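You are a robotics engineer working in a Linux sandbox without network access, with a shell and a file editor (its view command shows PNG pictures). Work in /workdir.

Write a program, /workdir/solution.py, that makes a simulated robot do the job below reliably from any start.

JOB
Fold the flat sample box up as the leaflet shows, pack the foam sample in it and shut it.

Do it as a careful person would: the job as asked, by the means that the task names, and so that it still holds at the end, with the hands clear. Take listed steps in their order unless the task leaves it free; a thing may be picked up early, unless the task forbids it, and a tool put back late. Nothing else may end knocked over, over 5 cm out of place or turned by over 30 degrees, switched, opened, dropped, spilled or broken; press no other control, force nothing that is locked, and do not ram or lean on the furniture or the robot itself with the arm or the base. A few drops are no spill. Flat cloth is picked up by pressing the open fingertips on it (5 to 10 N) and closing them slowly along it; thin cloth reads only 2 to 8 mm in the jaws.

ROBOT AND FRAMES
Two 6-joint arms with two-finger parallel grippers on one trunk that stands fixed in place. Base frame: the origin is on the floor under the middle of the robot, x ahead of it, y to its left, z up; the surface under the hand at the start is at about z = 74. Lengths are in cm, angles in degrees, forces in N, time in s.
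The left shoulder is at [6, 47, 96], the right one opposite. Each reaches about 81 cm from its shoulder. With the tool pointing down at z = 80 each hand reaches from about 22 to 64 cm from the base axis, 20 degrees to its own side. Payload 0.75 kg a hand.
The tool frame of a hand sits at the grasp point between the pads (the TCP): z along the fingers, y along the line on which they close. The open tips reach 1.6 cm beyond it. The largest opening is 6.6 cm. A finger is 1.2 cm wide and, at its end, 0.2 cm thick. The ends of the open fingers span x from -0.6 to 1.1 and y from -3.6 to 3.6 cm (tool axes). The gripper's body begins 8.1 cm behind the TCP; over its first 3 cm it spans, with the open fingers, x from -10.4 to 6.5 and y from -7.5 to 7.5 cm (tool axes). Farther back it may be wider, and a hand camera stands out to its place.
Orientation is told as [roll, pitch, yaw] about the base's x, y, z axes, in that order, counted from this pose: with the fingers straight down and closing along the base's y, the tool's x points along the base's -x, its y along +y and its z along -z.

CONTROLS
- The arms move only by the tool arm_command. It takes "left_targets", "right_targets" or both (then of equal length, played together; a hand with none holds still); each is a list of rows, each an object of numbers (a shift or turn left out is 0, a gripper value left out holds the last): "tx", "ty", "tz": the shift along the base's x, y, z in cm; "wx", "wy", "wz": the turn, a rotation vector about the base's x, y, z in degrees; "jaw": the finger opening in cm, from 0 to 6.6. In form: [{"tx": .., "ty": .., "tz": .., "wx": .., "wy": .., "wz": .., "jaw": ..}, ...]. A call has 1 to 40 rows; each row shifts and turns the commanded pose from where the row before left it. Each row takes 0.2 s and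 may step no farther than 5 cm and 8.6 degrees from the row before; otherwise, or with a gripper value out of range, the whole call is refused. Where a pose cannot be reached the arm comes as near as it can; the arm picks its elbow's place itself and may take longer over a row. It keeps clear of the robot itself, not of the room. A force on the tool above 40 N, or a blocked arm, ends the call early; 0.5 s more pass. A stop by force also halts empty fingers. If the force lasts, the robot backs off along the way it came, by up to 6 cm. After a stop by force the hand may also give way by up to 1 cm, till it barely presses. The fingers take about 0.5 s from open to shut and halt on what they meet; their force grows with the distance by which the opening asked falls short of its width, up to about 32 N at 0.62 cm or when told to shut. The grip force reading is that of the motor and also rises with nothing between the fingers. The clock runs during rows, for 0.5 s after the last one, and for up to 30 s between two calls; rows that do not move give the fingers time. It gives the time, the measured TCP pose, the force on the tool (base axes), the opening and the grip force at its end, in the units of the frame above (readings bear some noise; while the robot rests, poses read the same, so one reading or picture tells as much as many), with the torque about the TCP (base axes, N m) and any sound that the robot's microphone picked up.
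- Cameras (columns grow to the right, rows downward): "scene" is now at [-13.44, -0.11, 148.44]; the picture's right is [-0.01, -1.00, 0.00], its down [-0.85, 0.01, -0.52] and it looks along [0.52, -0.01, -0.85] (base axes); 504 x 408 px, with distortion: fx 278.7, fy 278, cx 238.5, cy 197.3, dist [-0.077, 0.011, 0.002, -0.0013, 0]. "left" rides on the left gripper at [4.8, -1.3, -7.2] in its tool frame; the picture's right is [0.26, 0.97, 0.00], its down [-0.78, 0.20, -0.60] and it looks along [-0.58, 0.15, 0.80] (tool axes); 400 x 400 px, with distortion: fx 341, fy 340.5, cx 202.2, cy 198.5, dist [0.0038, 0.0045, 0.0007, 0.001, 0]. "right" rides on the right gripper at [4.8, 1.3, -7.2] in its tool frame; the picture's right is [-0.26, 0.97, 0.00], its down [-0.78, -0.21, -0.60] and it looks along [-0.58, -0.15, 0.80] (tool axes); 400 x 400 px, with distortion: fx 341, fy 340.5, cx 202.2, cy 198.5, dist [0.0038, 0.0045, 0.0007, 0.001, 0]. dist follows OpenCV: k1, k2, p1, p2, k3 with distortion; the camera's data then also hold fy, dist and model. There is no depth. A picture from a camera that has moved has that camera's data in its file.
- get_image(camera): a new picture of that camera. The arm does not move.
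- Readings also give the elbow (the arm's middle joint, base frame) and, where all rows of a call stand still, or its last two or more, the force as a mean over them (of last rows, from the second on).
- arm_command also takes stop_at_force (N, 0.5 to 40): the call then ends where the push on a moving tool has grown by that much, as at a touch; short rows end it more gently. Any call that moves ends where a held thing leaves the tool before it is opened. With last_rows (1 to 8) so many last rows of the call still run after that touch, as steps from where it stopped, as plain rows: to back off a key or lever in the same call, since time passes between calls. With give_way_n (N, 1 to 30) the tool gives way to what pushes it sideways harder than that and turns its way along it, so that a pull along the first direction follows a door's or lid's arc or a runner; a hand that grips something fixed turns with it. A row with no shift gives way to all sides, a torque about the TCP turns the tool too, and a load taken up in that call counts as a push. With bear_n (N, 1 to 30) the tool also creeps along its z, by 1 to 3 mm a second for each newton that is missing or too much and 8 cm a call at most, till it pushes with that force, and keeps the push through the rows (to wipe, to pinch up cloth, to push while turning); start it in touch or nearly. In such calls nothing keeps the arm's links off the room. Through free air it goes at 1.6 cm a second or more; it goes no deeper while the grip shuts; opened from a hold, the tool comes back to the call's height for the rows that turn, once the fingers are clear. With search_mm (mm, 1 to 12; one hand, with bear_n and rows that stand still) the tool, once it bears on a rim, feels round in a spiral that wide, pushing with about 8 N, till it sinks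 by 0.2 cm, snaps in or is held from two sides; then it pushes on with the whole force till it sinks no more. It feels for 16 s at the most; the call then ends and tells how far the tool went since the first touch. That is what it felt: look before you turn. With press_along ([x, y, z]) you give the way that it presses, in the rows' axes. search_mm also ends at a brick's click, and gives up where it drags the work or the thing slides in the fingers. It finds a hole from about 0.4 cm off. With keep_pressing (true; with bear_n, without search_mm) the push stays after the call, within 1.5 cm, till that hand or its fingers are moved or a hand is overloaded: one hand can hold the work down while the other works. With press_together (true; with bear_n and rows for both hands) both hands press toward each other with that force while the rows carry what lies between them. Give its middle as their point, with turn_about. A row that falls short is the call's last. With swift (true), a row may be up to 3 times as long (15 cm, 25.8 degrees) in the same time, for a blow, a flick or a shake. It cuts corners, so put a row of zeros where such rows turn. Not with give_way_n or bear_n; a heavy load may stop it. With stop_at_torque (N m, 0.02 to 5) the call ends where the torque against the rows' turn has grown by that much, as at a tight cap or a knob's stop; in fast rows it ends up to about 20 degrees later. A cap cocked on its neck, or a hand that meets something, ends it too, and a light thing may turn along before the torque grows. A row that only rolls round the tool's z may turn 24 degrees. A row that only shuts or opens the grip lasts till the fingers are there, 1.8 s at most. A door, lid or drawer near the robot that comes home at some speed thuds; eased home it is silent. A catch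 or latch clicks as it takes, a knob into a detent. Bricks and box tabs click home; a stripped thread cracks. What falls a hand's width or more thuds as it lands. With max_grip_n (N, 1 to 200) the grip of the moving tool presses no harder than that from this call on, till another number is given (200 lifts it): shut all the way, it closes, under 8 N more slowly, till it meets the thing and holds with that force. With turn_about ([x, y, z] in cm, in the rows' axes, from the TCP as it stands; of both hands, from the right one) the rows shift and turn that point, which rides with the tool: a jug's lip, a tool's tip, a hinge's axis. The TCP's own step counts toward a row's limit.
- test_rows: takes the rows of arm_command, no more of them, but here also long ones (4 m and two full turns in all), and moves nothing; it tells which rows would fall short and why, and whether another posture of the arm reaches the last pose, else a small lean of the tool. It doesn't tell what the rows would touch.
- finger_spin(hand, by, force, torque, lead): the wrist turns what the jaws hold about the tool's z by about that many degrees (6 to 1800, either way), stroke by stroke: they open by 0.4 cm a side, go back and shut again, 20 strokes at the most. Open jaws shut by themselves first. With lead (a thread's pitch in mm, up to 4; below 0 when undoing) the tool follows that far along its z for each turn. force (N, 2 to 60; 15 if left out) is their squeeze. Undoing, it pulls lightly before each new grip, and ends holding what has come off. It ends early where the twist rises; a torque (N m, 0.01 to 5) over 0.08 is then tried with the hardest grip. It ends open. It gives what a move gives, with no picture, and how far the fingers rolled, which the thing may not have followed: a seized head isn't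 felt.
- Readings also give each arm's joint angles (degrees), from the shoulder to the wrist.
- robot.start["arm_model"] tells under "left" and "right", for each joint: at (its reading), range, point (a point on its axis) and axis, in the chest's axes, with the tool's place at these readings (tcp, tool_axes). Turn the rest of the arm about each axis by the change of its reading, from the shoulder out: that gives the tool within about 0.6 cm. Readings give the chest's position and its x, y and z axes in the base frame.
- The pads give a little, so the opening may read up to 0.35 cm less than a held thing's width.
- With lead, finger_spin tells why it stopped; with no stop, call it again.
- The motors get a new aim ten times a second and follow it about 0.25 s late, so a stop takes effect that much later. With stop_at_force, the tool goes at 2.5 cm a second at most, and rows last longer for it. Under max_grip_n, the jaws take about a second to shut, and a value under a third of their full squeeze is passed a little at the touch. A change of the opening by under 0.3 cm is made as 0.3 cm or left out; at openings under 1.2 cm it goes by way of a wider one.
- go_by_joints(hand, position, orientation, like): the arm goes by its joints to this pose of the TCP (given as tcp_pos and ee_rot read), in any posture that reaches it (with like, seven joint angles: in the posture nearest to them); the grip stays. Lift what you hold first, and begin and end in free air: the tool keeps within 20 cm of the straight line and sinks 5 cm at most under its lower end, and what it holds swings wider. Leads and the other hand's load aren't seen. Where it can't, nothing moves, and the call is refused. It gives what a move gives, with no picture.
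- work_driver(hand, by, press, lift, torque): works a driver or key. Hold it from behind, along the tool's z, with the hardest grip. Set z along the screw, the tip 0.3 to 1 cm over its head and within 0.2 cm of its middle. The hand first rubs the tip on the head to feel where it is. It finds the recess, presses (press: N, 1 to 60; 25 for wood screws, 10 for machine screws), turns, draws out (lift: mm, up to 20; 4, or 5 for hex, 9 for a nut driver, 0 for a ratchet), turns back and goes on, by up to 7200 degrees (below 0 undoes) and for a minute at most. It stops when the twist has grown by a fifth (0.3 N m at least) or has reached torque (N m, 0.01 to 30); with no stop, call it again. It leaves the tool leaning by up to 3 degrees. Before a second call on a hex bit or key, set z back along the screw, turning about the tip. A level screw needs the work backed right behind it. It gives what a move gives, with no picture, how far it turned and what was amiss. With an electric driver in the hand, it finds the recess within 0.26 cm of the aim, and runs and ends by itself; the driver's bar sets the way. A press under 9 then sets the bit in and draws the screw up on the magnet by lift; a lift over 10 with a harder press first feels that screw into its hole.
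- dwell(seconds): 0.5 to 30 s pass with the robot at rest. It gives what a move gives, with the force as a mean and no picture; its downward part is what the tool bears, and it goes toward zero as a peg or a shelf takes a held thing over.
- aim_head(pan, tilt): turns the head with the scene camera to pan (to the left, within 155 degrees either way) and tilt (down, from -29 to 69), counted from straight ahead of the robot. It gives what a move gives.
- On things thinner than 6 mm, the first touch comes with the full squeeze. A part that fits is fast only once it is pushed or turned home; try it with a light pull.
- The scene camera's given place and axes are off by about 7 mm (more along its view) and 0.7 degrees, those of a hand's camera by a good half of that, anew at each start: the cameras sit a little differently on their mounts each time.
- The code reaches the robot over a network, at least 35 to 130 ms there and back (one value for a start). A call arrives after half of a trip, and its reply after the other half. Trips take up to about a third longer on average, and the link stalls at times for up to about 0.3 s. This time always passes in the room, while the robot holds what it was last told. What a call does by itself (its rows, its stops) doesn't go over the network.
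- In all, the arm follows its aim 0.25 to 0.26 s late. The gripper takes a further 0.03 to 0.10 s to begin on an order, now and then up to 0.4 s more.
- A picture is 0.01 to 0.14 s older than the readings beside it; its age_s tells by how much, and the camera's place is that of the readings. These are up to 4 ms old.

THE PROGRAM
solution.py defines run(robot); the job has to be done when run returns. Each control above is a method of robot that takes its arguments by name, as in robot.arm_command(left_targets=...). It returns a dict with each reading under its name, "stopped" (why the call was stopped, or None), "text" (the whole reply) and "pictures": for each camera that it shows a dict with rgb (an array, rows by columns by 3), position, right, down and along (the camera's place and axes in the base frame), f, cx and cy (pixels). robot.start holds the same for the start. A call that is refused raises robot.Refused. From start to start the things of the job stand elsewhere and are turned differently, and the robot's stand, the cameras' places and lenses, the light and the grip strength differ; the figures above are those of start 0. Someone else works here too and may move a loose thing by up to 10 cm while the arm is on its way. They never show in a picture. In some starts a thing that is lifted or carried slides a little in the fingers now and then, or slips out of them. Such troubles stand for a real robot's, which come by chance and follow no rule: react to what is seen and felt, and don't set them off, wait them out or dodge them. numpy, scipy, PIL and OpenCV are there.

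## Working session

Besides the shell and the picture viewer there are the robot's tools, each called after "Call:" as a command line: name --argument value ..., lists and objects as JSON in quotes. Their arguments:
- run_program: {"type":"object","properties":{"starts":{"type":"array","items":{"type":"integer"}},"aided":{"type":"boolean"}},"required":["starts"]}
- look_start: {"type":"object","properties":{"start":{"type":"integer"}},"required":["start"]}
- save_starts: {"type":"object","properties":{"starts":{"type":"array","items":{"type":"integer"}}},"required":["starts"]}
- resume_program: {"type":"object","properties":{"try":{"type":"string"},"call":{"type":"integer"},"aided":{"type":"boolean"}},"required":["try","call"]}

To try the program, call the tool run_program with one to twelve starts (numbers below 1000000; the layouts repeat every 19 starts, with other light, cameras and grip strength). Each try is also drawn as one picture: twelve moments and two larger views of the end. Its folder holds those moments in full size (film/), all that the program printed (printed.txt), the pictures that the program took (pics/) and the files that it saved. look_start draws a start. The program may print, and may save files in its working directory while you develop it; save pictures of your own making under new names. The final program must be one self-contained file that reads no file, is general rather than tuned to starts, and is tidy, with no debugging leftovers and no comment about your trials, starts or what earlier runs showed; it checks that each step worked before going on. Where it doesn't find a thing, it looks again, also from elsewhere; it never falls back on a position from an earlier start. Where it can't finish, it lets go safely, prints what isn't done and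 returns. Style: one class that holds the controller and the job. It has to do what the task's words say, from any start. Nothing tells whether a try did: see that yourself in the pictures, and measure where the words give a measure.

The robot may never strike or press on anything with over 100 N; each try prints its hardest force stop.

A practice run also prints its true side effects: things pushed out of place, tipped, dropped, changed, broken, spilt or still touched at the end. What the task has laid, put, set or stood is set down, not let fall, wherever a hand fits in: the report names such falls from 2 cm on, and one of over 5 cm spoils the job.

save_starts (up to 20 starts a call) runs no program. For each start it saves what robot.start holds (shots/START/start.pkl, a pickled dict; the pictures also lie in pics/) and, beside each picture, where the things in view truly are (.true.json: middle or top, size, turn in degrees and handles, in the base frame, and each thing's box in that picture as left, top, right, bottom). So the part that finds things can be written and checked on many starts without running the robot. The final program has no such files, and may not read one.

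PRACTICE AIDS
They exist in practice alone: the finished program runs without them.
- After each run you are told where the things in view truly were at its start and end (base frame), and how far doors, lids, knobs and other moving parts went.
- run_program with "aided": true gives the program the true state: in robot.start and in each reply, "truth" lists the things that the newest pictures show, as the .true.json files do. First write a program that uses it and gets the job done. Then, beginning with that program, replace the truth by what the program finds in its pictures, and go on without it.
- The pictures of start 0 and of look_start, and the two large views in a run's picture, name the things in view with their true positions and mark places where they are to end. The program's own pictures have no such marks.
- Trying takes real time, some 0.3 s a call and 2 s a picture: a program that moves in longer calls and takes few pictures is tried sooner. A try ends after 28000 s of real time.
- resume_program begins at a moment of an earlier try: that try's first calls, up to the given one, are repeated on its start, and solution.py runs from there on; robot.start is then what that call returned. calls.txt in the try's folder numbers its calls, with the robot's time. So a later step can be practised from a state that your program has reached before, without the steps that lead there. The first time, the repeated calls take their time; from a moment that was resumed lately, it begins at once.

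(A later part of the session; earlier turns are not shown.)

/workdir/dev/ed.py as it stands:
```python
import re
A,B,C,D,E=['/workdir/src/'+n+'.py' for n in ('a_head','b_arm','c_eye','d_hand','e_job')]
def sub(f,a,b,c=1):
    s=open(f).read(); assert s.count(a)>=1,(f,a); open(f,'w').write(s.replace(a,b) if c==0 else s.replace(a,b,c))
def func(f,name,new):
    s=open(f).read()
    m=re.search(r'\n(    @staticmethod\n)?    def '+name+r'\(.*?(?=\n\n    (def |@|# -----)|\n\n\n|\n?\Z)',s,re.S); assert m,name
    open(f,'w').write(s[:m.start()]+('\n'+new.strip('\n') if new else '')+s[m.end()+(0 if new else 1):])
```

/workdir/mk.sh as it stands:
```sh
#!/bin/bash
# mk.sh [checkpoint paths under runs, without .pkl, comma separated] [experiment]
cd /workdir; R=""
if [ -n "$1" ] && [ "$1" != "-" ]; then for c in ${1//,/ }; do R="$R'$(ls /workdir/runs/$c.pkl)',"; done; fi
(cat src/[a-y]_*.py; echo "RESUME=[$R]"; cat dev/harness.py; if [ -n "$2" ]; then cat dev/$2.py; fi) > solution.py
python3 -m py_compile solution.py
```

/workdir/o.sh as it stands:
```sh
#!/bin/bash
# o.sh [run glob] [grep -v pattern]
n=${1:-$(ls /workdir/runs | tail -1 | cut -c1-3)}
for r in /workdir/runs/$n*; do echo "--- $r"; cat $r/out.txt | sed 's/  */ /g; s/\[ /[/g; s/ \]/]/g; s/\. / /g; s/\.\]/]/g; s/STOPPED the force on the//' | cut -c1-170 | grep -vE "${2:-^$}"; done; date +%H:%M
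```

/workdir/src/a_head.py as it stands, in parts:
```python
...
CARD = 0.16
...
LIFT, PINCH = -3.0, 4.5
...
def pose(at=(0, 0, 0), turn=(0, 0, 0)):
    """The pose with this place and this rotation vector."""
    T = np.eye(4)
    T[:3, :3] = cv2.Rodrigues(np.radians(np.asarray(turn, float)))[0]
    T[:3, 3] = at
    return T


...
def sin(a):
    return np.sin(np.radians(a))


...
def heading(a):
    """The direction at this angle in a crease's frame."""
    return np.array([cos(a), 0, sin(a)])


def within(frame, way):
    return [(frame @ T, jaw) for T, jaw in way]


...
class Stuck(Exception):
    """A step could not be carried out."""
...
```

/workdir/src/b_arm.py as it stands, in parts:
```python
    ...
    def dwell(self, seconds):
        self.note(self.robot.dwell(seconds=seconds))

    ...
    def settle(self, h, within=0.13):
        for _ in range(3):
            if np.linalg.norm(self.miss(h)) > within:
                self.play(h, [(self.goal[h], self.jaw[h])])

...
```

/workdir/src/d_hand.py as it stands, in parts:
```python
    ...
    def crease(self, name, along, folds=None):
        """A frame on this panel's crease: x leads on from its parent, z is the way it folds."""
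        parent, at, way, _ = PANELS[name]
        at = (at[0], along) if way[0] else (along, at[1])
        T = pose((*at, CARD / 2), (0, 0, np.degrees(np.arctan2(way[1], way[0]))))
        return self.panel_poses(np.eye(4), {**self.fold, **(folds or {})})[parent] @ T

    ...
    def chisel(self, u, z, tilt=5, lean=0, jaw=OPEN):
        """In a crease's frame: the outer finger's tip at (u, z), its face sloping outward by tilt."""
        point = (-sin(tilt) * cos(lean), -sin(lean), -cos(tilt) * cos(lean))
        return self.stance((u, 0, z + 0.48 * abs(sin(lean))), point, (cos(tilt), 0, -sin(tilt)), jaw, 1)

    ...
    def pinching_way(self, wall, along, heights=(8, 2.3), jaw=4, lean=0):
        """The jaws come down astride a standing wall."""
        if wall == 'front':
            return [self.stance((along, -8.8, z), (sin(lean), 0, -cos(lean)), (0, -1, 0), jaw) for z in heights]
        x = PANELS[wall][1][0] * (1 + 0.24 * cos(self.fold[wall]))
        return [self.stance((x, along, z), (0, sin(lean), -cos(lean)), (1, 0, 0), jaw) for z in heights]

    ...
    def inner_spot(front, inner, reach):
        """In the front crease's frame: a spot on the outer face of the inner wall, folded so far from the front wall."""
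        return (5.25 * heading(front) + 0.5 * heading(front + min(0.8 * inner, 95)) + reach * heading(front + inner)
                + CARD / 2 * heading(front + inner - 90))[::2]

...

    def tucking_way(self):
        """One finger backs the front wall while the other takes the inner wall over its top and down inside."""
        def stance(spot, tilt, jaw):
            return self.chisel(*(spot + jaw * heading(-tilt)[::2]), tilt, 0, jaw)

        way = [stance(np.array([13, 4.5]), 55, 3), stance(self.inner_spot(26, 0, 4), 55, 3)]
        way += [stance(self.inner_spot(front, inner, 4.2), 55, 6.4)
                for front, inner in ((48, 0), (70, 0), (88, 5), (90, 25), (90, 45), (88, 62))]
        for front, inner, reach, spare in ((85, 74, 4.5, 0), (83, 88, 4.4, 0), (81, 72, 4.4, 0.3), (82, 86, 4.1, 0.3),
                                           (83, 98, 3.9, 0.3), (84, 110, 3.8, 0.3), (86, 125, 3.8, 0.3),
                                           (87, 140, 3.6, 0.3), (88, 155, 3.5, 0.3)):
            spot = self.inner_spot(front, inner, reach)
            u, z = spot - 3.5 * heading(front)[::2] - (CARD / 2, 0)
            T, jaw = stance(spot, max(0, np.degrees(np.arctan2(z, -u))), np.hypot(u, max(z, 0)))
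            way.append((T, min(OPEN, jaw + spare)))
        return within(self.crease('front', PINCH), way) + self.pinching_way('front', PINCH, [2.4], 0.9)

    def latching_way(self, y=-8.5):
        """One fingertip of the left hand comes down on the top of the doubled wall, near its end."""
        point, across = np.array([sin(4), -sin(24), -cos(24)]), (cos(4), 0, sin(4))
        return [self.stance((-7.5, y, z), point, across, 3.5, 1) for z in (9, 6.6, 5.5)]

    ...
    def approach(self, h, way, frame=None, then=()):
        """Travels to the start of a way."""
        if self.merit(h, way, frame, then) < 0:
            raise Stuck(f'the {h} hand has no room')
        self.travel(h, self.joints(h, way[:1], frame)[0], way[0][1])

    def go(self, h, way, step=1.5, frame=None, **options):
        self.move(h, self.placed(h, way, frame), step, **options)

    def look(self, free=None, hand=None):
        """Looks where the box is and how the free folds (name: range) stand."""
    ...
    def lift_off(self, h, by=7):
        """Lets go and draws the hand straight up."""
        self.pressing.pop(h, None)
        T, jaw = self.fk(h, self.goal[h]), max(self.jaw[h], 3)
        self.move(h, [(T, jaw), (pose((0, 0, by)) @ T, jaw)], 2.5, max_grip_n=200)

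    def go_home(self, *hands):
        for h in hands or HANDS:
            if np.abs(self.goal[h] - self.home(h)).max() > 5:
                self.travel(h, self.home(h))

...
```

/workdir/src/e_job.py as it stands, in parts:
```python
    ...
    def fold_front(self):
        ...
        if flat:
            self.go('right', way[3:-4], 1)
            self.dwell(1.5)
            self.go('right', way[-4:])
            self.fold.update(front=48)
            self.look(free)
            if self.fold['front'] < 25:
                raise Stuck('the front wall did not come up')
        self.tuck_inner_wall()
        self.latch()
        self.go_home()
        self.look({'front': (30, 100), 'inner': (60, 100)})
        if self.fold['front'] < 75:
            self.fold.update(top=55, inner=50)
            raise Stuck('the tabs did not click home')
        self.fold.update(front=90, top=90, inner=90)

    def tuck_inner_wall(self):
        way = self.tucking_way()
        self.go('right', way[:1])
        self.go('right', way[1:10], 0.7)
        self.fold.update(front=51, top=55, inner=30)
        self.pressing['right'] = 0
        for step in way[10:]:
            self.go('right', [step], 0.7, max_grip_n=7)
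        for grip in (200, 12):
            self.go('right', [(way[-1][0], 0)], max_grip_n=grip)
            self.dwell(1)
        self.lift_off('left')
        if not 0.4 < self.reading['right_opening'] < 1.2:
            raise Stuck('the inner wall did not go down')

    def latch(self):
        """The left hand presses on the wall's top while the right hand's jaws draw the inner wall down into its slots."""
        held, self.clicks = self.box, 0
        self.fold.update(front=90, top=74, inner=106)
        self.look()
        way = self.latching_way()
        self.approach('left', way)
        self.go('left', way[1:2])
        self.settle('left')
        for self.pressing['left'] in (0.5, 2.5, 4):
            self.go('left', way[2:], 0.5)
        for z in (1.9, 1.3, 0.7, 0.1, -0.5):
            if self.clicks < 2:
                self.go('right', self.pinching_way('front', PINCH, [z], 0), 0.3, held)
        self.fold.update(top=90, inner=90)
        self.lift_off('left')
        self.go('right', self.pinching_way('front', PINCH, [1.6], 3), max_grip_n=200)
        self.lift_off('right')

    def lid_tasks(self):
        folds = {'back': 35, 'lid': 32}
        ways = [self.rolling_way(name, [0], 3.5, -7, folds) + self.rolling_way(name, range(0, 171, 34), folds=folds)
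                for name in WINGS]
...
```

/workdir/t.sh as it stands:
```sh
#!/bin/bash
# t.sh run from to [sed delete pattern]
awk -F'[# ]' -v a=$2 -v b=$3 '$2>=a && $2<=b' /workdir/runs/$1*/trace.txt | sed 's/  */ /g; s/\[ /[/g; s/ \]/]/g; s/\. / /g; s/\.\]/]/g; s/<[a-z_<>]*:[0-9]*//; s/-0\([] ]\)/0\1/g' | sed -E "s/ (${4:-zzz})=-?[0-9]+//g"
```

```bash
cd /workdir; ./t.sh 071 237 256 'fbe|nbe|back|lid|flap|fw|nw'; ./t.sh 071 281 286 'fbe|nbe|back|lid|flap|fw|nw'; grep -A14 -E "^(248|249|250|251) " runs/071_start4/texts.txt | grep -E "^[0-9]+ |right_(force|open|finger)"
```

```text
#237 tuck_inner_wall:1542 r:[4.8 -7.3 5.8] miss[-0.3 0.1 -0.4] j6.0 [36 0.5 3.9] front=91 top=47 inner=12 fs=84 ffe=94 ns=90 nfe=92
#238 tuck_inner_wall:1542 r:[4.5 -7.1 4.9] miss[0 -0.2 0.1] j5.36 [36 0.5 3.9] front=90 top=67 inner=13 fs=86 ffe=95 ns=90 nfe=91
#239 tuck_inner_wall:1546 r:[4.2 -7.6 5.6] miss[0.3 0 0] j6.12 [36 0.5 3.9] front=87 top=57 inner=7 fs=85 ffe=90 ns=90 nfe=90
#240 tuck_inner_wall:1546 r:[4.1 -7.3 4.8] miss[0.4 -0.2 0.2] j5.43 [36 0.5 3.9] front=90 top=68 inner=11 fs=86 ffe=95 ns=90 nfe=90
#241 tuck_inner_wall:1546 r:[4.2 -7.3 4.5] miss[0.3 -0.2 0] j4.86 [36 0.5 3.9] front=89 top=80 inner=12 fs=88 ffe=93 ns=90 nfe=90
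#242 tuck_inner_wall:1546 r:[4.2 -7.3 3.9] miss[0.3 -0.1 0.1] j4.56 [36 0.5 3.9] front=90 top=92 inner=12 fs=89 ffe=93 ns=90 nfe=90
#243 tuck_inner_wall:1546 r:[4.2 -7.3 3.5] miss[0.3 -0.1 -0.1] j3.95 [36 0.5 3.9] front=90 top=101 inner=17 fs=90 ffe=92 ns=90 nfe=90
#244 tuck_inner_wall:1546 r:[4.4 -7.6 3] miss[0.1 -0.2 -0.3] j3.31 [36 0.5 3.9] front=90 top=103 inner=27 fs=90 ffe=91 ns=90 nfe=90
#245 tuck_inner_wall:1546 r:[4.4 -7.9 2.4] miss[0.1 -0.2 -0.2] j2.74 [36 0.5 3.9] front=90 top=102 inner=41 fs=90 ffe=91 ns=90 nfe=90
#246 tuck_inner_wall:1546 r:[4.2 -8.7 2.3] miss[0.3 -0.1 0.1] j1.6 [35.9 0.3 3.6] tilt 1 front=90 top=100 inner=62 fs=90 ffe=90 ns=90 nfe=90
#247 tuck_inner_wall:1546 r:[4.2 -8.6 2.4] miss[0.3 -0.2 0] j1.6 [36 0.3 3.5] tilt 1 front=90 top=100 inner=62 fs=90 ffe=90 ns=90 nfe=90
#248 tuck_inner_wall:1548 r:[4.4 -8.7 2.2] miss[0.1 -0.1 0.2] j1.33 [36.1 0.5 3.9] front=89 top=93 inner=73 fs=89 ffe=90 ns=90 nfe=90
#250 tuck_inner_wall:1548 r:[4.3 -8.8 2.2] miss[0.2 0 0.2] j1.37 [36 0.4 3.4] front=89 top=91 inner=75 fs=89 ffe=90 ns=89 nfe=90
#252 lift_off:1127 l:[-9 1.2 11] miss[-0.5 0.9 -1.7] j2.96 [36.1 0.2 3.6] front=89 top=90 inner=76 fs=89 ffe=90 ns=89 nfe=90
#253 let_go:1711 l:[-8.8 2.3 18.7] miss[-0.4 0.7 -0.5] j2.96 [36.1 0.2 3.6] front=89 top=90 inner=78 fs=89 ffe=90 ns=89 nfe=90
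#254 travel:443 l:[-2.2 38.6 29.4] miss[-0.2 1.1 -1] j2.96 [36.1 0.2 3.6] front=89 top=88 inner=80 fs=89 ffe=90 ns=89 nfe=90
#255 let_go:1711 r:[4.4 -9.2 9.5] miss[0 0.2 0.3] j6.57 [36.2 -0.3 3.4] front=52 top=58 inner=46 fs=84 ffe=88 ns=87 nfe=87
#256 travel:443 r:[-7 -40.2 28.8] miss[0.1 0 -0.4] j6.57 [36.2 -0.3 3.2] front=52 top=58 inner=46 fs=84 ffe=88 ns=87 nfe=87
#281 travel:443 r:[-2.8 -24.1 6.1] miss[-0.2 0.2 0.5] j6.61 [35.7 -0.4 3.6] front=52 top=58 inner=46 fs=84 ffe=88 ns=90 nfe=87
#282 fold_front:1521 l:[-9.6 2.1 2.2] miss[-0.2 -0.1 0.1] j0.08 [35.6 -0.4 3.5] front=51 top=58 inner=46 fs=84 ffe=88 ns=90 nfe=87
#283 tuck_inner_wall:1541 r:[4.4 -22.9 3.3] miss[0.1 0 0.1] j3.0 [35.6 -0.4 3.5] front=51 top=58 inner=46 fs=84 ffe=88 ns=90 nfe=87
#284 tuck_inner_wall:1542 r:[4.6 -6.2 7.7] miss[-0.1 -1 -2.4] j5.85 [35.6 -0.3 4.2] front=90 top=58 inner=24 fs=92 ffe=88 ns=90 nfe=87
#285 tuck_inner_wall:1542 r:[4.7 -5.9 7.3] miss[-0.1 -1.3 -2.3] j5.4 [35.7 -0.3 4.3] front=90 top=58 inner=14 fs=91 ffe=88 ns=90 nfe=87
#286 let_go:1711 r:[4.6 -10 13.1] miss[0 0.3 0.3] j5.09 [35.7 -0.3 4.2] front=52 top=58 inner=25 fs=84 ffe=88 ns=90 nfe=87
248 arm_command clock: 539.1
right_force: [-9.9, -10.6, 5.6]
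right_opening: 1.33
right_finger_force: 31.7
249 dwell clock: 540.7
right_force: [-8.9, -10.0, 4.3]
250 arm_command clock: 541.9
right_force: [8.7, 13.0, -0.5]
right_opening: 1.37
right_finger_force: 13.8
251 dwell clock: 543.5
right_force: [8.0, 12.5, 0.4]
```

```bash
cd /workdir; cat > /tmp/e6.py <<'E'
exec(open('dev/ed.py').read())
func(D,'tucking_way','''
    def tucking_way(self):
        """One finger backs the front wall while the other takes the inner wall over its top and down inside."""
        way = []
        for front, inner in ((26, 0), (48, 0), (70, 0), (88, 5), (90, 25), (90, 45), (88, 62), (85, 76), (83, 90),
                             (84, 105), (85, 120), (86, 135), (87, 150)):
            spot = self.inner_spot(front, max(inner, min(self.fold['inner'], 105)), 4.2)
            u, z = spot - 3.5 * heading(front)[::2] - (CARD / 2, 0)
            tilt = np.clip(np.degrees(np.arctan2(z, -u)) if z > 0 else 0, 0, 55)
            jaw = min(np.hypot(u, max(z, 0)) + 0.3, 6.4, (spot[1] - 1) / max(sin(tilt), 0.01))
            way.append(self.chisel(*(spot + jaw * heading(-tilt)[::2]), tilt, 0, jaw))
        way.insert(0, (pose((4, 0, 0)) @ way[0][0], way[0][1]))
        return within(self.crease('front', PINCH), way) + self.pinching_way('front', PINCH, [1.1], 0)
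''')
func(E,'tuck_inner_wall','''
    def tuck_inner_wall(self):
        way = self.tucking_way()
        self.go('right', way[:1])
        self.go('right', way[1:10], 0.7)
        self.fold.update(front=51, inner=100)
        self.pressing['right'] = 0
        for step in way[10:-1]:
            self.go('right', [step], 0.7, max_grip_n=7)
        self.go('right', way[-1:], 0.5, max_grip_n=200)
        for _ in range(5):
            if self.reading['right_opening'] > 0.8:
                self.dwell(2)
        if not 0.4 < self.reading['right_opening'] < 0.8:
            raise Stuck('the inner wall did not go down')
        self.lift_off('left')
''')
func(E,'latch','''
    def latch(self):
        """The left hand presses on the wall's top, with the right hand's jaws loosely round it, till the tabs click."""
        held = self.box
        self.fold.update(front=90, top=90, inner=90)
        self.look()
        self.approach('left', self.latching_way())
        for y in (-8.6, -8.3, -8.9):
            way = self.latching_way(y)
            self.go('left', way[1:2])
            self.settle('left')
            for self.pressing['left'] in (0.5, 2.5, 4):
                if self.clicks < 2:
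                    self.go('left', way[2:], 0.5)
                if self.pressing['left'] > 1 and not self.jaw['right']:
                    self.go('right', self.pinching_way('front', PINCH, [1.1], 1.5), frame=held)
            del self.pressing['left']
            if self.clicks >= 2:
                break
        self.lift_off('left')
        self.lift_off('right')
''')
sub(E,"""        self.tuck_inner_wall()
        self.latch()
        self.go_home()
        self.look({'front': (30, 100), 'inner': (60, 100)})
        if self.fold['front'] < 75:
            self.fold.update(top=55, inner=50)
            raise Stuck('the tabs did not click home')
        self.fold.update(front=90, top=90, inner=90)
""","""        self.clicks = 0
        self.tuck_inner_wall()
        self.latch()
        self.go_home()
        self.look({'front': (30, 100), 'inner': (0, 100)})
        if self.fold['front'] < 75:
            self.fold.update(top=0, inner=110)
            raise Stuck('the tabs did not click home')
        self.fold.update(front=90, top=90, inner=90)
""")
E
python3 /tmp/e6.py; ./mk.sh 065_start4/ck_fold_front
```

```text
(no output)
```

Call:
resume_program --try "065_start4" --call 217 --aided true

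```text
start 4: the program ran to its end; ended at 698 s after 92 calls; force stops 0; side effects: none; picture: runs/072_start4/film.png
truly, at the start (base frame, cm): flat sample box middle [36.2, 4.1, 74.1], turned 10.0 degrees; foam sample middle [36.8, -24.4, 75.7], turned 47.0 degrees; flat sample box inside top [36.2, 4.3, 74.2], turned 10.0 degrees; flat sample box inner wall middle [39.2, -12.8, 74.1], turned to -0.0 degrees (shut 90.0, open 0.0); flat sample box left front ear middle [26.2, -9.5, 74.1], turned to -0.0 degrees (shut 90.0, open 0.0); flat sample box wall top middle [38.7, -10.0, 74.1], turned to -0.0 degrees (shut 90.0, open 0.0); flat sample box front wall middle [38.2, -7.3, 74.1], turned to -0.0 degrees (shut 90.0, open 0.0); flat sample box back wall middle [34.1, 15.5, 74.1], turned to -0.0 degrees (shut 90.0, open 0.0); flat sample box left back ear middle [22.2, 13.3, 74.1], turned to 0.0 degrees (shut 90.0, open 0.0); flat sample box lid middle [32.1, 26.5, 74.1], turned to 0.0 degrees (shut 90.0, open 0.0); flat sample box right back ear middle [46.1, 17.6, 74.1], turned to 0.0 degrees (shut 90.0, open 0.0); flat sample box left side middle [24.2, 2.0, 74.1], turned to 0.0 degrees (shut 90.0, open 0.0); flat sample box left lid wing middle [20.9, 24.9, 74.1], turned to 0.0 degrees (shut 90.0, open 0.0); flat sample box right side middle [48.2, 6.3, 74.1], turned to 0.0 degrees (shut 90.0, open 0.0); flat sample box right front ear middle [50.2, -5.2, 74.1], turned to -0.0 degrees (shut 90.0, open 0.0); flat sample box right lid wing middle [43.2, 28.9, 74.1], turned to 0.0 degrees (shut 90.0, open 0.0)
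truly, at the end (base frame, cm): flat sample box middle [36.1, 0.7, 74.1], turned 6.0 degrees; foam sample middle [36.0, -40.8, 75.7], turned 1.0 degrees; flat sample box inside top [36.1, 0.8, 74.2], turned 6.0 degrees; flat sample box lid flap middle [32.6, 33.7, 77.4], turned to -11.6 degrees (shut 90.0, open 0.0); flat sample box right lid wing middle [43.0, 24.1, 77.9], turned to 87.6 degrees (shut 90.0, open 0.0); flat sample box lid middle [33.7, 23.2, 75.8], turned to 11.4 degrees (shut 90.0, open 0.0); flat sample box left lid wing middle [22.4, 22.3, 75.8], turned to 0.2 degrees (shut 90.0, open 0.0); flat sample box wall top middle [37.1, -8.0, 79.3], turned to 81.8 degrees (shut 90.0, open 0.0); flat sample box back wall middle [34.9, 12.2, 74.1], turned to -0.3 degrees (shut 90.0, open 0.0); flat sample box right back ear middle [42.0, 10.6, 76.7], turned to 79.1 degrees (shut 90.0, open 0.0); flat sample box inner wall middle [37.0, -7.7, 76.8], turned to 97.4 degrees (shut 90.0, open 0.0)
truly, parts that move: flat sample box inner wall turns from 90 (shut) to 0 (open) degrees: -0 at the start, -0 to 107.6 on the way, 97.4 at the end; flat sample box left front ear turns from 90 (shut) to 0 (open) degrees: -0 at the start, -0 to 90 on the way, 89.6 at the end; flat sample box wall top turns from 90 (shut) to 0 (open) degrees: -0 at the start, -0 to 102.1 on the way, 81.8 at the end; flat sample box front wall turns from 90 (shut) to 0 (open) degrees: -0 at the start, -0 to 90.5 on the way, 89.9 at the end; flat sample box back wall turns from 90 (shut) to 0 (open) degrees: -0 at the start, -7.5 to 14.7 on the way, -0.3 at the end; flat sample box left back ear turns from 90 (shut) to 0 (open) degrees: 0 at the start, 0 to 0 on the way, 0 at the end; flat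 sample box lid turns from 90 (shut) to 0 (open) degrees: 0 at the start, -5.6 to 87.9 on the way, 11.4 at the end; flat sample box right back ear turns from 90 (shut) to 0 (open) degrees: 0 at the start, 0 to 79.1 on the way, 79.1 at the end
While folding the front wall: a move ended early: out of reach.
While bending the back wall, wings and flap: the left hand has no room.
While bending the back wall, wings and flap: the left hand has no room.
```

```bash
cd /workdir; ./o.sh
```

```text
--- /workdir/runs/072_start4
== fold_front call 217 t=483 cpu=1
 #218 look 398/4 [36 0.5 2.3] err[-0.6 -0 -0.8] front=2(-0) inner=-1(0) nfe=97(78)
 foam [34.9 -40.8 180] true [36 -40.8 1]
 arranged front 0s
 #220 look 252/31 [36 0.5 2.4] err[-0.6 -0 -0.8] nfe=97(78)
 #224 look 304/10 [35.6 0.6 2.4] err[-0.6 -0.1 -0.7] nfe=97(78)
 #234 look 306/12 [35.3 0.8 3.2] err[-0.7 -0.1 -0.7] front=43(43) inner=1(1) nfe=97(87)
 #246 look 240/20 [35.5 0.8 4.3] err[-0.6 -0.1 -0.4] top=90(73) inner=90(108)
 #251 heard click, click
 LET GO <run_path>.Stuck: a move ended early: out of reach
== fold_front2 call 258 t=563 cpu=4
 #259 look 414/3 [35.3 0.6 4.5] front=89(90) inner=88(88)
 foam [34.9 -40.8 180] true [36 -40.8 1]
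== prepare_lid call 259 t=563 cpu=4
 #260 look 417/2 [35.3 0.5 4.9] back=5(0) lid=-5(-0) flap=-2(0) fw=-1(1) nw=-0(0)
 foam [34.9 -40.8 180] true [36 -40.8 1]
 arranged lid 0s
 #262 look 347/5 [35.4 0.5 5] err[-0.7 -0.2 -0.6]
 #280 look 321/11 [35.5 0.6 5.3] err[-0.6 -0.2 -0.3] top=90(82) inner=88(99) back=3(-3) lid=27(33) flap=3(0) fw=1(1) nw=-3(0)
 #289 look 362/8 [35.4 0.5 5.5] err[-0.6 -0.2 -0.4] top=90(81) inner=88(99) back=-0(-0) lid=18(18) flap=-4(-11) fw=82(84) nw=-3(0)
 #297 look 369/11 [35.4 0.5 5.6] err[-0.7 -0.2 -0.4] top=90(82) inner=88(99) back=1(-0) lid=12(13) flap=-8(-12) fw=86(88) nw=-4(0)
 LET GO <run_path>.Stuck: the left hand has no room
== prepare_lid2 call 301 t=676 cpu=10
 #302 look 481/0 [35.3 0.6 5.3] top=90(81) inner=88(98) back=1(-0) lid=12(13) flap=-8(-12) fw=86(88) nw=-4(0)
 foam [34.9 -40.8 180] true [36 -40.8 1]
 arranged lid 0s
 #304 look 411/2 [35.3 0.5 5.5] err[-0.7 -0.2 -0.5] top=90(81) inner=88(98)
 LET GO <run_path>.Stuck: the left hand has no room
== prepare_lid3 call 309 t=698 cpu=12
end 309 698.0 cpu=12
#309 final front=90 top=82 inner=97 lid=11 flap=-12 fs=89 ffe=90 fbe=79 fw=88 ns=89 nfe=90 nbe=89
02:00
```

```bash
cd /workdir; ./t.sh 072 240 258 'fbe|nbe|back|lid|flap|fw|nw|ffe|nfe|fs|ns'; ./t.sh 072 261 298 'fbe|nbe|ffe|nfe|fs|ns|front|inner'; grep -A22 -E "^25[23] " runs/072_start4/texts.txt | grep -E "short|^25"
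```

```text
#240 tuck_inner_wall:1543 r:[4.5 -7.7 2.7] miss[0 0.1 -0.1] j3.95 [36 0.8 3.9] front=90 top=102 inner=30
#241 tuck_inner_wall:1543 r:[4.5 -7.8 2] miss[0.1 -0.3 -0.2] j3.38 [36 0.7 3.5] front=90 top=102 inner=39
#242 tuck_inner_wall:1544 r:[4.6 -8.5 1.8] miss[-0.1 -0.3 -0.7] j1.22 [36 0.9 4.5] front=89 top=83 inner=87
#245 lift_off:1123 l:[-9.7 1.9 9.2] miss[0.2 0.2 0.1] j3.0 [36 0.9 4.8] front=90 top=73 inner=108
#247 travel:443 l:[-9.3 -8.4 9.2] miss[0.1 -0.1 -0.3] j3.5 [36 1 4.6] front=90 top=73 inner=108
#248 latch:1560 l:[-9.3 -8.5 6.4] miss[0.1 -0.1 0] j3.5 [36 1 4.6] front=90 top=73 inner=108
#249 latch:1564 l:[-9.3 -8.3 5.1] miss[0.1 -0.3 0.3] j3.5 [36 1 4.6] front=90 top=73 inner=107
#250 latch:1564 l:[-9.3 -8.6 5] miss[0.1 0 0.3] j3.5 [36 1 5.1] tilt 3 front=90 top=76 inner=104
#251 latch:1566 r:[4.1 -9.1 0.8] miss[0.1 0.2 0.3] j1.56 [36 0.9 5.1] tilt 5 front=90 top=91 inner=88
#252 lift_off:1123 l:[-9.2 -8.5 11.8] miss[0 -0.1 0.5] j3.5 [36 0.7 5.6] front=90 top=91 inner=88
#253 lift_off:1123 r:[4.1 -9.1 8] miss[0.1 0.2 0.1] j3.04 [36 0.7 5.6] front=90 top=91 inner=88
#254 travel:443 l:[-7.1 -5.3 17.7] miss[1.9 45 10.7] j3.5 [36 0.7 5.6] front=90 top=91 inner=88
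#255 let_go:1711 l:[-7.3 -3 25.8] miss[-0.2 -0.1 -1] j3.5 [36 0.7 5.6] front=90 top=91 inner=88
#256 travel:443 l:[-1.6 39.4 29.1] miss[-0.2 0 -0.7] j3.5 [36 0.7 5.6] front=90 top=91 inner=88
#257 let_go:1711 r:[4.3 -8.8 16] miss[-0.1 -0.1 0] j3.04 [36 0.7 5.6] front=90 top=91 inner=88
#258 travel:443 r:[-8.2 -40.3 28.2] miss[0.4 0 0.2] j3.04 front=90 top=91 inner=88
#261 travel:443 r:[0.1 -8.9 7.4] miss[-0.1 0.1 0.6] j3.95 [36 0.7 5.6] top=91
#263 pinch:1115 r:[-0.1 -8.8 2.3] miss[0.1 0 0] j3.95 [36 0.7 5.6] top=91
#264 pinch:1117 r:[0.1 -8.7 2.2] miss[-0.1 -0.2 0.1] j0.53 [36.2 0.9 5.4] top=92
#265 travel:443 l:[-0.7 35.1 7.6] miss[0.7 -0.3 0] j6.57 [36.2 1 5.6] top=92
#266 raise_back:1614 l:[0.2 34.8 3.6] miss[-0.2 -0.1 -0.4] j6.57 [36.2 1 5.6] top=92
#267 settle:359 l:[0.3 34.8 3.6] miss[-0.3 0 -0.4] j6.57 [36.3 1 5.7] top=92
#268 settle:359 l:[0.3 34.7 3.7] miss[-0.3 0 -0.4] j6.57 [36.3 1 5.8] top=92
#269 settle:359 l:[0.2 34.8 3.7] miss[-0.2 -0.1 -0.4] j6.57 [36.3 1 5.8] top=92
#270 raise_back:1616 r:[0.2 -9.2 2.3] miss[-0.2 -0.3 0] j0.53 [36.2 0.5 6] tilt 15 top=92 back=-8 lid=-6
#271 raise_back:1617 l:[0.3 30.2 3.5] miss[-0.3 0 -0.3] j6.57 [36.4 0.3 5.9] tilt 15 top=92 back=-7 lid=-6
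#272 raise_back:1618 r:[-0.1 -8.9 2.2] miss[0.1 0.2 0.1] j0.53 [36.1 0.6 4.8] top=92 back=4 lid=4
#273 raise_back:1619 l:[0.5 32 4.6] miss[-0.5 0 -0.7] j2.96 [36.2 0.6 5] top=92 back=6 lid=5 flap=1
#274 raise_back:1620 l:[0.4 32.1 4.4] miss[-0.4 0 -0.6] j0.08 [36.1 0.7 5] top=92 back=4 lid=6 flap=30
#275 raise_back:1621 l:[0.4 7.2 23.5] miss[-0.4 -0.2 0.3] j0.08 [36.1 1.1 5.3] tilt 12 top=94 back=12 lid=88 flap=-14
#277 raise_back:1623 l:[-0.1 10.5 21.5] miss[0.2 -0.1 -0.7] j0.08 [36 0.9 6.4] tilt 4 top=84 back=14 lid=83 flap=-6
#279 raise_back:1627 l:[-0.2 20.2 26.6] miss[0.1 0.3 -0.5] j3.99 [36 0.9 5.6] top=82 back=-3 lid=33
#281 travel:443 l:[12.4 33.4 11.5] miss[0.4 -0.1 0.1] j3.5 [36 0.8 5.6] top=82 back=-2 lid=33
#282 roll:1159 l:[12.8 25.9 7.2] miss[0 -0.2 0] j3.5 [36.1 0.8 5.7] top=82 back=-2 lid=33
#283 settle:359 l:[12.5 25.8 7.2] miss[0.3 0 0] j3.5 [36.1 0.8 5.7] top=82 back=-2 lid=33
#284 settle:359 l:[12.6 25.7 7.2] miss[0.1 0 0] j3.5 [36.1 0.8 5.7] top=82 back=-2 lid=33
#285 roll:1161 l:[12.7 25.7 7.1] miss[0.1 0 0.1] j0.08 [36.1 0.8 5.8] top=82 back=-2 lid=32
#286 roll:1162 l:[6.3 26 7.8] miss[-0.4 -0.6 0] j0.49 [35.9 0.9 6.2] tilt 1 top=82 back=3 lid=18 flap=-21 fw=145
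#288 roll:1165 l:[9 31.2 15.3] miss[0.2 0.4 -0.7] j2.7 [36 0.7 5.9] top=82 lid=18 flap=-11 fw=84
#290 travel:443 l:[10.1 34.3 10.2] miss[-0.3 -0.2 -0.1] j3.5 [36 0.7 6] top=81 lid=18 flap=-11 fw=84
#291 roll:1159 l:[9.7 26.1 7.7] miss[0.1 -0.2 -0.1] j3.5 [36 0.7 6] top=81 lid=18 flap=-11 fw=84
#292 settle:359 l:[9.7 25.9 7.6] miss[0.1 0 -0.1] j3.5 [36 0.7 6] top=81 lid=18 flap=-11 fw=84
#293 roll:1161 l:[9.9 25.9 7.6] miss[-0.1 0 -0.1] j0.08 [35.9 0.7 6] top=81 lid=18 flap=-11 fw=81
#294 roll:1162 l:[6.4 27.1 4.9] miss[-0.6 -0.3 -0.2] j0.57 [36 0.7 6.2] tilt 1 top=82 back=4 lid=5 flap=-21 fw=147
#296 roll:1165 l:[9.1 33.8 10.8] miss[0.1 0.3 -0.6] j2.7 [36 0.7 6] top=82 lid=13 flap=-12 fw=88
#298 let_go:1711 l:[9.7 39.5 14.8] miss[-0.3 -0.1 -0.6] j2.7 [36 0.7 6] top=82 lid=13 flap=-12 fw=88
252 arm_command clock: 546.3
253 arm_command clock: 547.6
254 arm_command clock: 549.1
```

```bash
cd /workdir; awk '/^254 /,/^255 /' runs/072_start4/texts.txt | cut -c1-420 | head -8;  for n in 272 274 275 277; do awk "/^$n /,/^$((n+1)) /" runs/072_start4/texts.txt | grep -E "^$n|right_(tcp|ee|force|mom|open|finger)|left_(force|mom)" | tr '\n' ' '; echo; done; grep "^#27[57] " runs/072_start4/trace.txt; ls runs | head -70 | tr '\n' ' '; grep -l "lid" runs/05*/printed.txt runs/05*/out.txt 2>/dev/null
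```

```text
254 arm_command clock: 549.1
left_tcp_pos: [29.08, -4.67, 93.26]
left_ee_rot: [4.8, -21.6, -84.1]
left_force: [6.0, -13.7, -1.6]
left_moment: [-0.1, -0.05, -0.03]
left_opening: 3.5
left_finger_force: 0.0
left_joint angles: [65.1, 29.7, 0.0, 74.5, 2.8, 53.9, -19.3]
272 arm_command clock: 588.0 left_force: [-3.0, 0.9, 2.9] left_moment: [-0.22, 0.02, -0.16] right_tcp_pos: [36.13, -7.15, 77.61] right_ee_rot: [-1.1, 3.5, -170.8] right_force: [-6.5, -9.7, 1.6] right_moment: [0.24, -0.09, -0.04] right_opening: 0.53 right_finger_force: 32.9 
274 arm_command clock: 590.3 left_force: [1.9, 0.9, 4.3] left_moment: [-0.3, -0.24, 0.16] right_tcp_pos: [36.07, -7.11, 77.62] right_ee_rot: [-0.9, 3.5, -170.6] right_force: [-5.5, -7.9, 2.5] right_moment: [0.18, 0.08, 0.05] right_opening: 0.53 right_finger_force: 32.9 
275 arm_command clock: 596.3 left_force: [-7.8, 16.0, -8.8] left_moment: [-0.08, 0.11, 0.01] right_tcp_pos: [36.21, -7.0, 77.62] right_ee_rot: [-1.1, 3.7, -170.3] right_force: [-4.4, -6.7, 4.6] right_moment: [1.14, -0.16, 0.01] right_opening: 0.8 right_finger_force: 33.2 
277 arm_command clock: 600.6 left_force: [-5.5, 10.4, -1.9] left_moment: [0.25, -0.09, 0.06] right_tcp_pos: [36.23, -6.9, 77.68] right_ee_rot: [-1.1, 3.8, -170.0] right_force: [-3.2, -4.0, 2.0] right_moment: [0.32, 0.07, 0.09] right_opening: 0.57 right_finger_force: 32.9 
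#275 raise_back:1621<prepare_lid:1590 l:[ 0.4  7.2 23.5] miss[-0.4 -0.2  0.3] j0.08 [36.1  1.1  5.3] tilt 12 front=90 top=94 inner=86 back=12 lid=88 flap=-14 fs=89 ffe=90 fbe=77 ns=89 nfe=90 nbe=89
#277 raise_back:1623<prepare_lid:1590 l:[-0.1 10.5 21.5] miss[ 0.2 -0.1 -0.7] j0.08 [36.   0.9  6.4] tilt 4 front=90 top=84 inner=97 back=14 lid=83 flap=-6 fs=89 ffe=90 fbe=79 ns=89 nfe=90 nbe=89
002_start0 003_start9 004_start9 005_start4 006_start4 007_start4 008_start4 009_start13 009_start4 010_start4 011_start4 012_start4 013_start4 014_start4 015_start4 016_start4 017_start4 018_start4 019_start4 020_start4 021_start4 022_start4 023_start4 024_start4 025_start4 026_start4 027_start4 028_start4 029_start4 030_start4 031_start4 032_start4 033_start4 034_start4 035_start4 036_start4 037_start4 038_start4 039_start4 040_start4 041_start4 042_start4 043_start4 044_start4 045_start4 046_start4 047_start4 048_start4 049_start4 050_start4 051_start4 052_start4 053_start4 054_start4 055_start4 056_start4 057_start4 058_start4 059_start4 060_start19 060_start20 060_start21 060_start22 060_start23 060_start24 060_start25 060_start26 060_start27 060_start28 060_start29 runs/051_start4/out.txt
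runs/052_start4/out.txt
runs/053_start4/out.txt
runs/054_start4/out.txt
runs/055_start4/out.txt
runs/056_start4/out.txt
runs/057_start4/out.txt
runs/059_start4/out.txt
```

```bash
cd /workdir; awk '/^254 /,/^255 /' runs/072_start4/texts.txt | grep -iE "short|reach" | cut -c1-400; for r in 051 052 053; do echo -- $r; grep -E "back=" runs/${r}_start4/out.txt | sed 's/  */ /g; s/\[ /[/g' | sed -E 's/ (fs|ns|ffe|nfe|fbe|nbe|front|inner)=-?[0-9]+//g' | cut -c1-170 | head -16; done; ls runs/051_start4
```

```text
left hand out of reach, approached as far as the arm can: row 4 (row 4: the arm would meet the other arm; short by 1.2 cm and 2.0 degrees)
-- 051
tip 8 #318 r:[-0.05 -9.14 2.35] miss[-0.05 -0.15 -0.13] j0.53/32.9 box [35.2 5.3 -0. ] z 75.3 tilt 8 top=92 back=-4 lid=-2 fw=1
tip 16 #320 r:[-0.05 -9.22 2.26] miss[0.03 0.05 -0.06] j0.53/33.2 box [35.2 4.8 -0.5] z 76.6 tilt 16 top=92 back=-9 lid=-6 fw=1
tip 24 #322 r:[-0.03 -9.08 2.24] miss[0. -0.07 -0.11] j0.53/33.4 box [35.1 4.5 0.2] z 77.6 tilt 23 top=92 back=-16 lid=-12 fw=1
down #326 l:[-0.89 29.99 4.05] miss[0.57 0.26 -0.8 ] j6.57/0.2 r:[0.01 -8.9 2.33] miss[-0.04 -0.02 -0.13] j0.53/32.9 box [35.3 5.2 -0.6] z 74.2 tilt 1 top=92 back=3 lid=5
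in #328 l:[-0.52 31.82 4.67] miss[0.19 0.32 -0.79] j2.96/0.4 box [35.3 5.2 -0.6] z 74.2 tilt 1 top=92 back=5 lid=6 flap=2 fw=1
grip #329 l:[-0.48 31.74 4.55] miss[0.39 0.32 -0.67] j0.08/32.8 box [35.2 5.3 -0.3] top=92 back=4 lid=7 flap=27 fw=1
(30, 10, 10) #330 l:[-0.49 27.06 15.53] miss[0.17 0.3 -0.71] j0.08/33.0 r:[0.01 -8.98 2.32] miss[-0.06 -0.01 -0.12] j0.53/32.3 box [35.3 5.3 -0.7] z 74.5 tilt 3 top=92 ba
(60, 10, 5) #331 l:[-0.56 17.41 22.2 ] miss[0.19 0.24 -0.1 ] j0.08/32.9 r:[-0.03 -8.92 2.33] miss[-0.07 -0.05 -0.13] j0.53/32.5 box [35.4 5.3 -0.8] z 74.3 tilt 1 top=90 b
(80, 8, 2) #332 l:[-0.46 10.12 24.27] miss[0.2 0.14 -0.48] j0.08/33.0 r:[-0.01 -8.96 2.35] miss[-0.12 -0.06 -0.15] j0.53/33.1 box [35.4 5.3 -0.6] z 74.4 tilt 2 top=91 bac
(92, 3, 0) #333 l:[-0.46 6.86 24.43] miss[0.21 0.08 -0.62] j0.08/33.1 r:[0.02 -8.98 2.34] miss[-0.13 -0.06 -0.14] j0.53/33.0 box [35.4 5.3 -0.8] z 74.5 tilt 3 top=91 back
back #336 l:[-0.61 21.33 20.86] miss[0.34 0.07 -0.68] j0.08/33.5 box [35.3 5.4 -0.5] z 74.5 tilt 3 top=91 back=49 lid=8 flap=4 fw=1
free #338 l:[-0.29 24.3 26.84] miss[0.07 0.1 -0.87] j3.99/0.0 box [35.3 5.4 -0.3] top=89 back=22 lid=5 flap=5 fw=1
start #344 l:[12.96 25.88 9.2 ] miss[-0.28 -0.11 -1.11] j0.08/33.2 box [35.3 5.4 -0.5] top=89 back=25 lid=2 flap=5
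 #345 l:[9.36 24.31 12.49] miss[-0.44 -0.01 -1.27] j0.08/33.3 box [35.5 5.4 -0.8] z 74.2 tilt 1 top=89 back=29 lid=-4 flap=5 fw=89
 #346 l:[6.2 25.35 10.28] miss[-0.31 -0.29 -0.62] j0.15/33.5 box [35.5 5.4 -0.8] top=89 back=27 lid=-3 flap=-28 fw=144
free #350 l:[9.45 31.52 15.71] miss[-0.03 0.57 -0.61] j3.0/0.0 box [35.4 5.3 -0.5] top=89 back=25 flap=-12 fw=82
-- 052
grip #369 l:[-0.1 31.59 9.5 ] miss[0.1 0.08 -0.46] j0.08/32.7 box [35.6 5.3 -1.6] top=89 back=25 lid=-3 flap=-6 fw=82 nw=82
(20, 0, 40) #370 l:[-0.14 30.73 10.58] miss[0.03 0.14 -0.96] j0.08/32.8 box [35.7 5.4 -1.6] z 74.2 tilt 1 top=89 back=22 lid=-1 flap=36 fw=82 nw=82
(15, 0, 70) #371 l:[-0.11 30.44 8.68] miss[0.42 0.1 -0.63] j0.08/33.7 box [35.5 5.4 -1. ] top=89 back=16 flap=67 fw=82 nw=82
(10, 0, 100) #372 l:[-0.17 29.96 6.53] miss[0.59 0.09 -0.51] j0.08/32.6 box [35.5 5.4 -0.9] top=89 back=11 flap=98 fw=82 nw=82
(8, 0, 125) #373 l:[-0.13 29.27 5.35] miss[0.44 0.12 -0.56] j0.08/33.1 box [35.5 5.4 -1. ] top=89 back=9 flap=122 fw=82 nw=82
(6, 0, 144) #374 l:[-0.12 28.87 4.25] miss[-0.08 0.25 -0.74] j0.08/33.2 box [35.6 5.4 -1.9] top=89 back=8 flap=141 fw=82 nw=82
back #377 l:[-0.16 28.45 11.67] miss[-0.54 0.48 -1.13] j0.08/32.5 box [35.8 5.3 -2.6] top=89 back=24 flap=82 fw=82 nw=82
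free #379 l:[-0.72 27.04 16.72] miss[0.04 0.17 -0.64] j2.96/0.1 box [35.8 5.3 -2.6] top=89 back=10 lid=-2 flap=79 fw=82 nw=82
off #382 box [35.8 5.3 -2.6] top=88 back=10 lid=-2 flap=79 fw=82 nw=82
at #388 r:[11.57 -36.1 0.27] miss[0.28 0.05 0.33] j6.61/0.1 box [35.8 5.3 -2.6] top=88 back=10 lid=-2 flap=79 fw=82 nw=82
shut #390 r:[12.02 -36.11 1.02] miss[-0.17 0.08 -0.42] j4.29/2.4 box [35.8 5.3 -2.6] top=88 back=10 lid=-2 flap=79 fw=82 nw=82
up #391 r:[11.73 -35.93 8.2 ] miss[0.11 -0.11 -0.2 ] j3.95/3.7 box [35.8 5.3 -2.6] top=88 back=10 lid=-2 flap=79 fw=82 nw=82
-- 053
grip #369 l:[-0.22 31.59 9.45] miss[0.27 0.07 -0.41] j0.08/32.8 box [35.6 5.3 -1.6] top=89 back=25 lid=-3 flap=-6 fw=82 nw=82
(20, 0, 40) #370 l:[-0.2 30.74 10.65] miss[0.01 0.12 -1.04] j0.08/32.8 box [35.7 5.4 -1.9] z 74.2 tilt 1 top=89 back=22 lid=-1 flap=36 fw=82 nw=82
(15, 0, 70) #371 l:[-0.31 30.49 8.66] miss[0.57 0.08 -0.62] j0.08/32.7 box [35.5 5.4 -1.3] top=89 back=16 flap=67 fw=82 nw=82
(10, 0, 100) #372 l:[-0.31 29.98 6.52] miss[0.57 0.07 -0.51] j0.08/32.8 box [35.5 5.4 -1.3] top=89 back=11 flap=98 fw=82 nw=82
(8, 0, 125) #373 l:[-0.27 29.32 5.33] miss[0.42 0.11 -0.54] j0.08/33.1 box [35.6 5.4 -1.4] top=89 back=9 flap=123 fw=82 nw=82
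(6, 0, 144) #374 l:[-0.25 28.93 4.15] miss[-0. 0.21 -0.64] j0.08/33.2 box [35.7 5.3 -2. ] top=89 back=8 flap=141 fw=82 nw=82
calls.txt
ck_raised.pkl
ck_wings.pkl
film
film.png
log.pkl
out.txt
pics
printed.txt
solution.py
texts.txt
```

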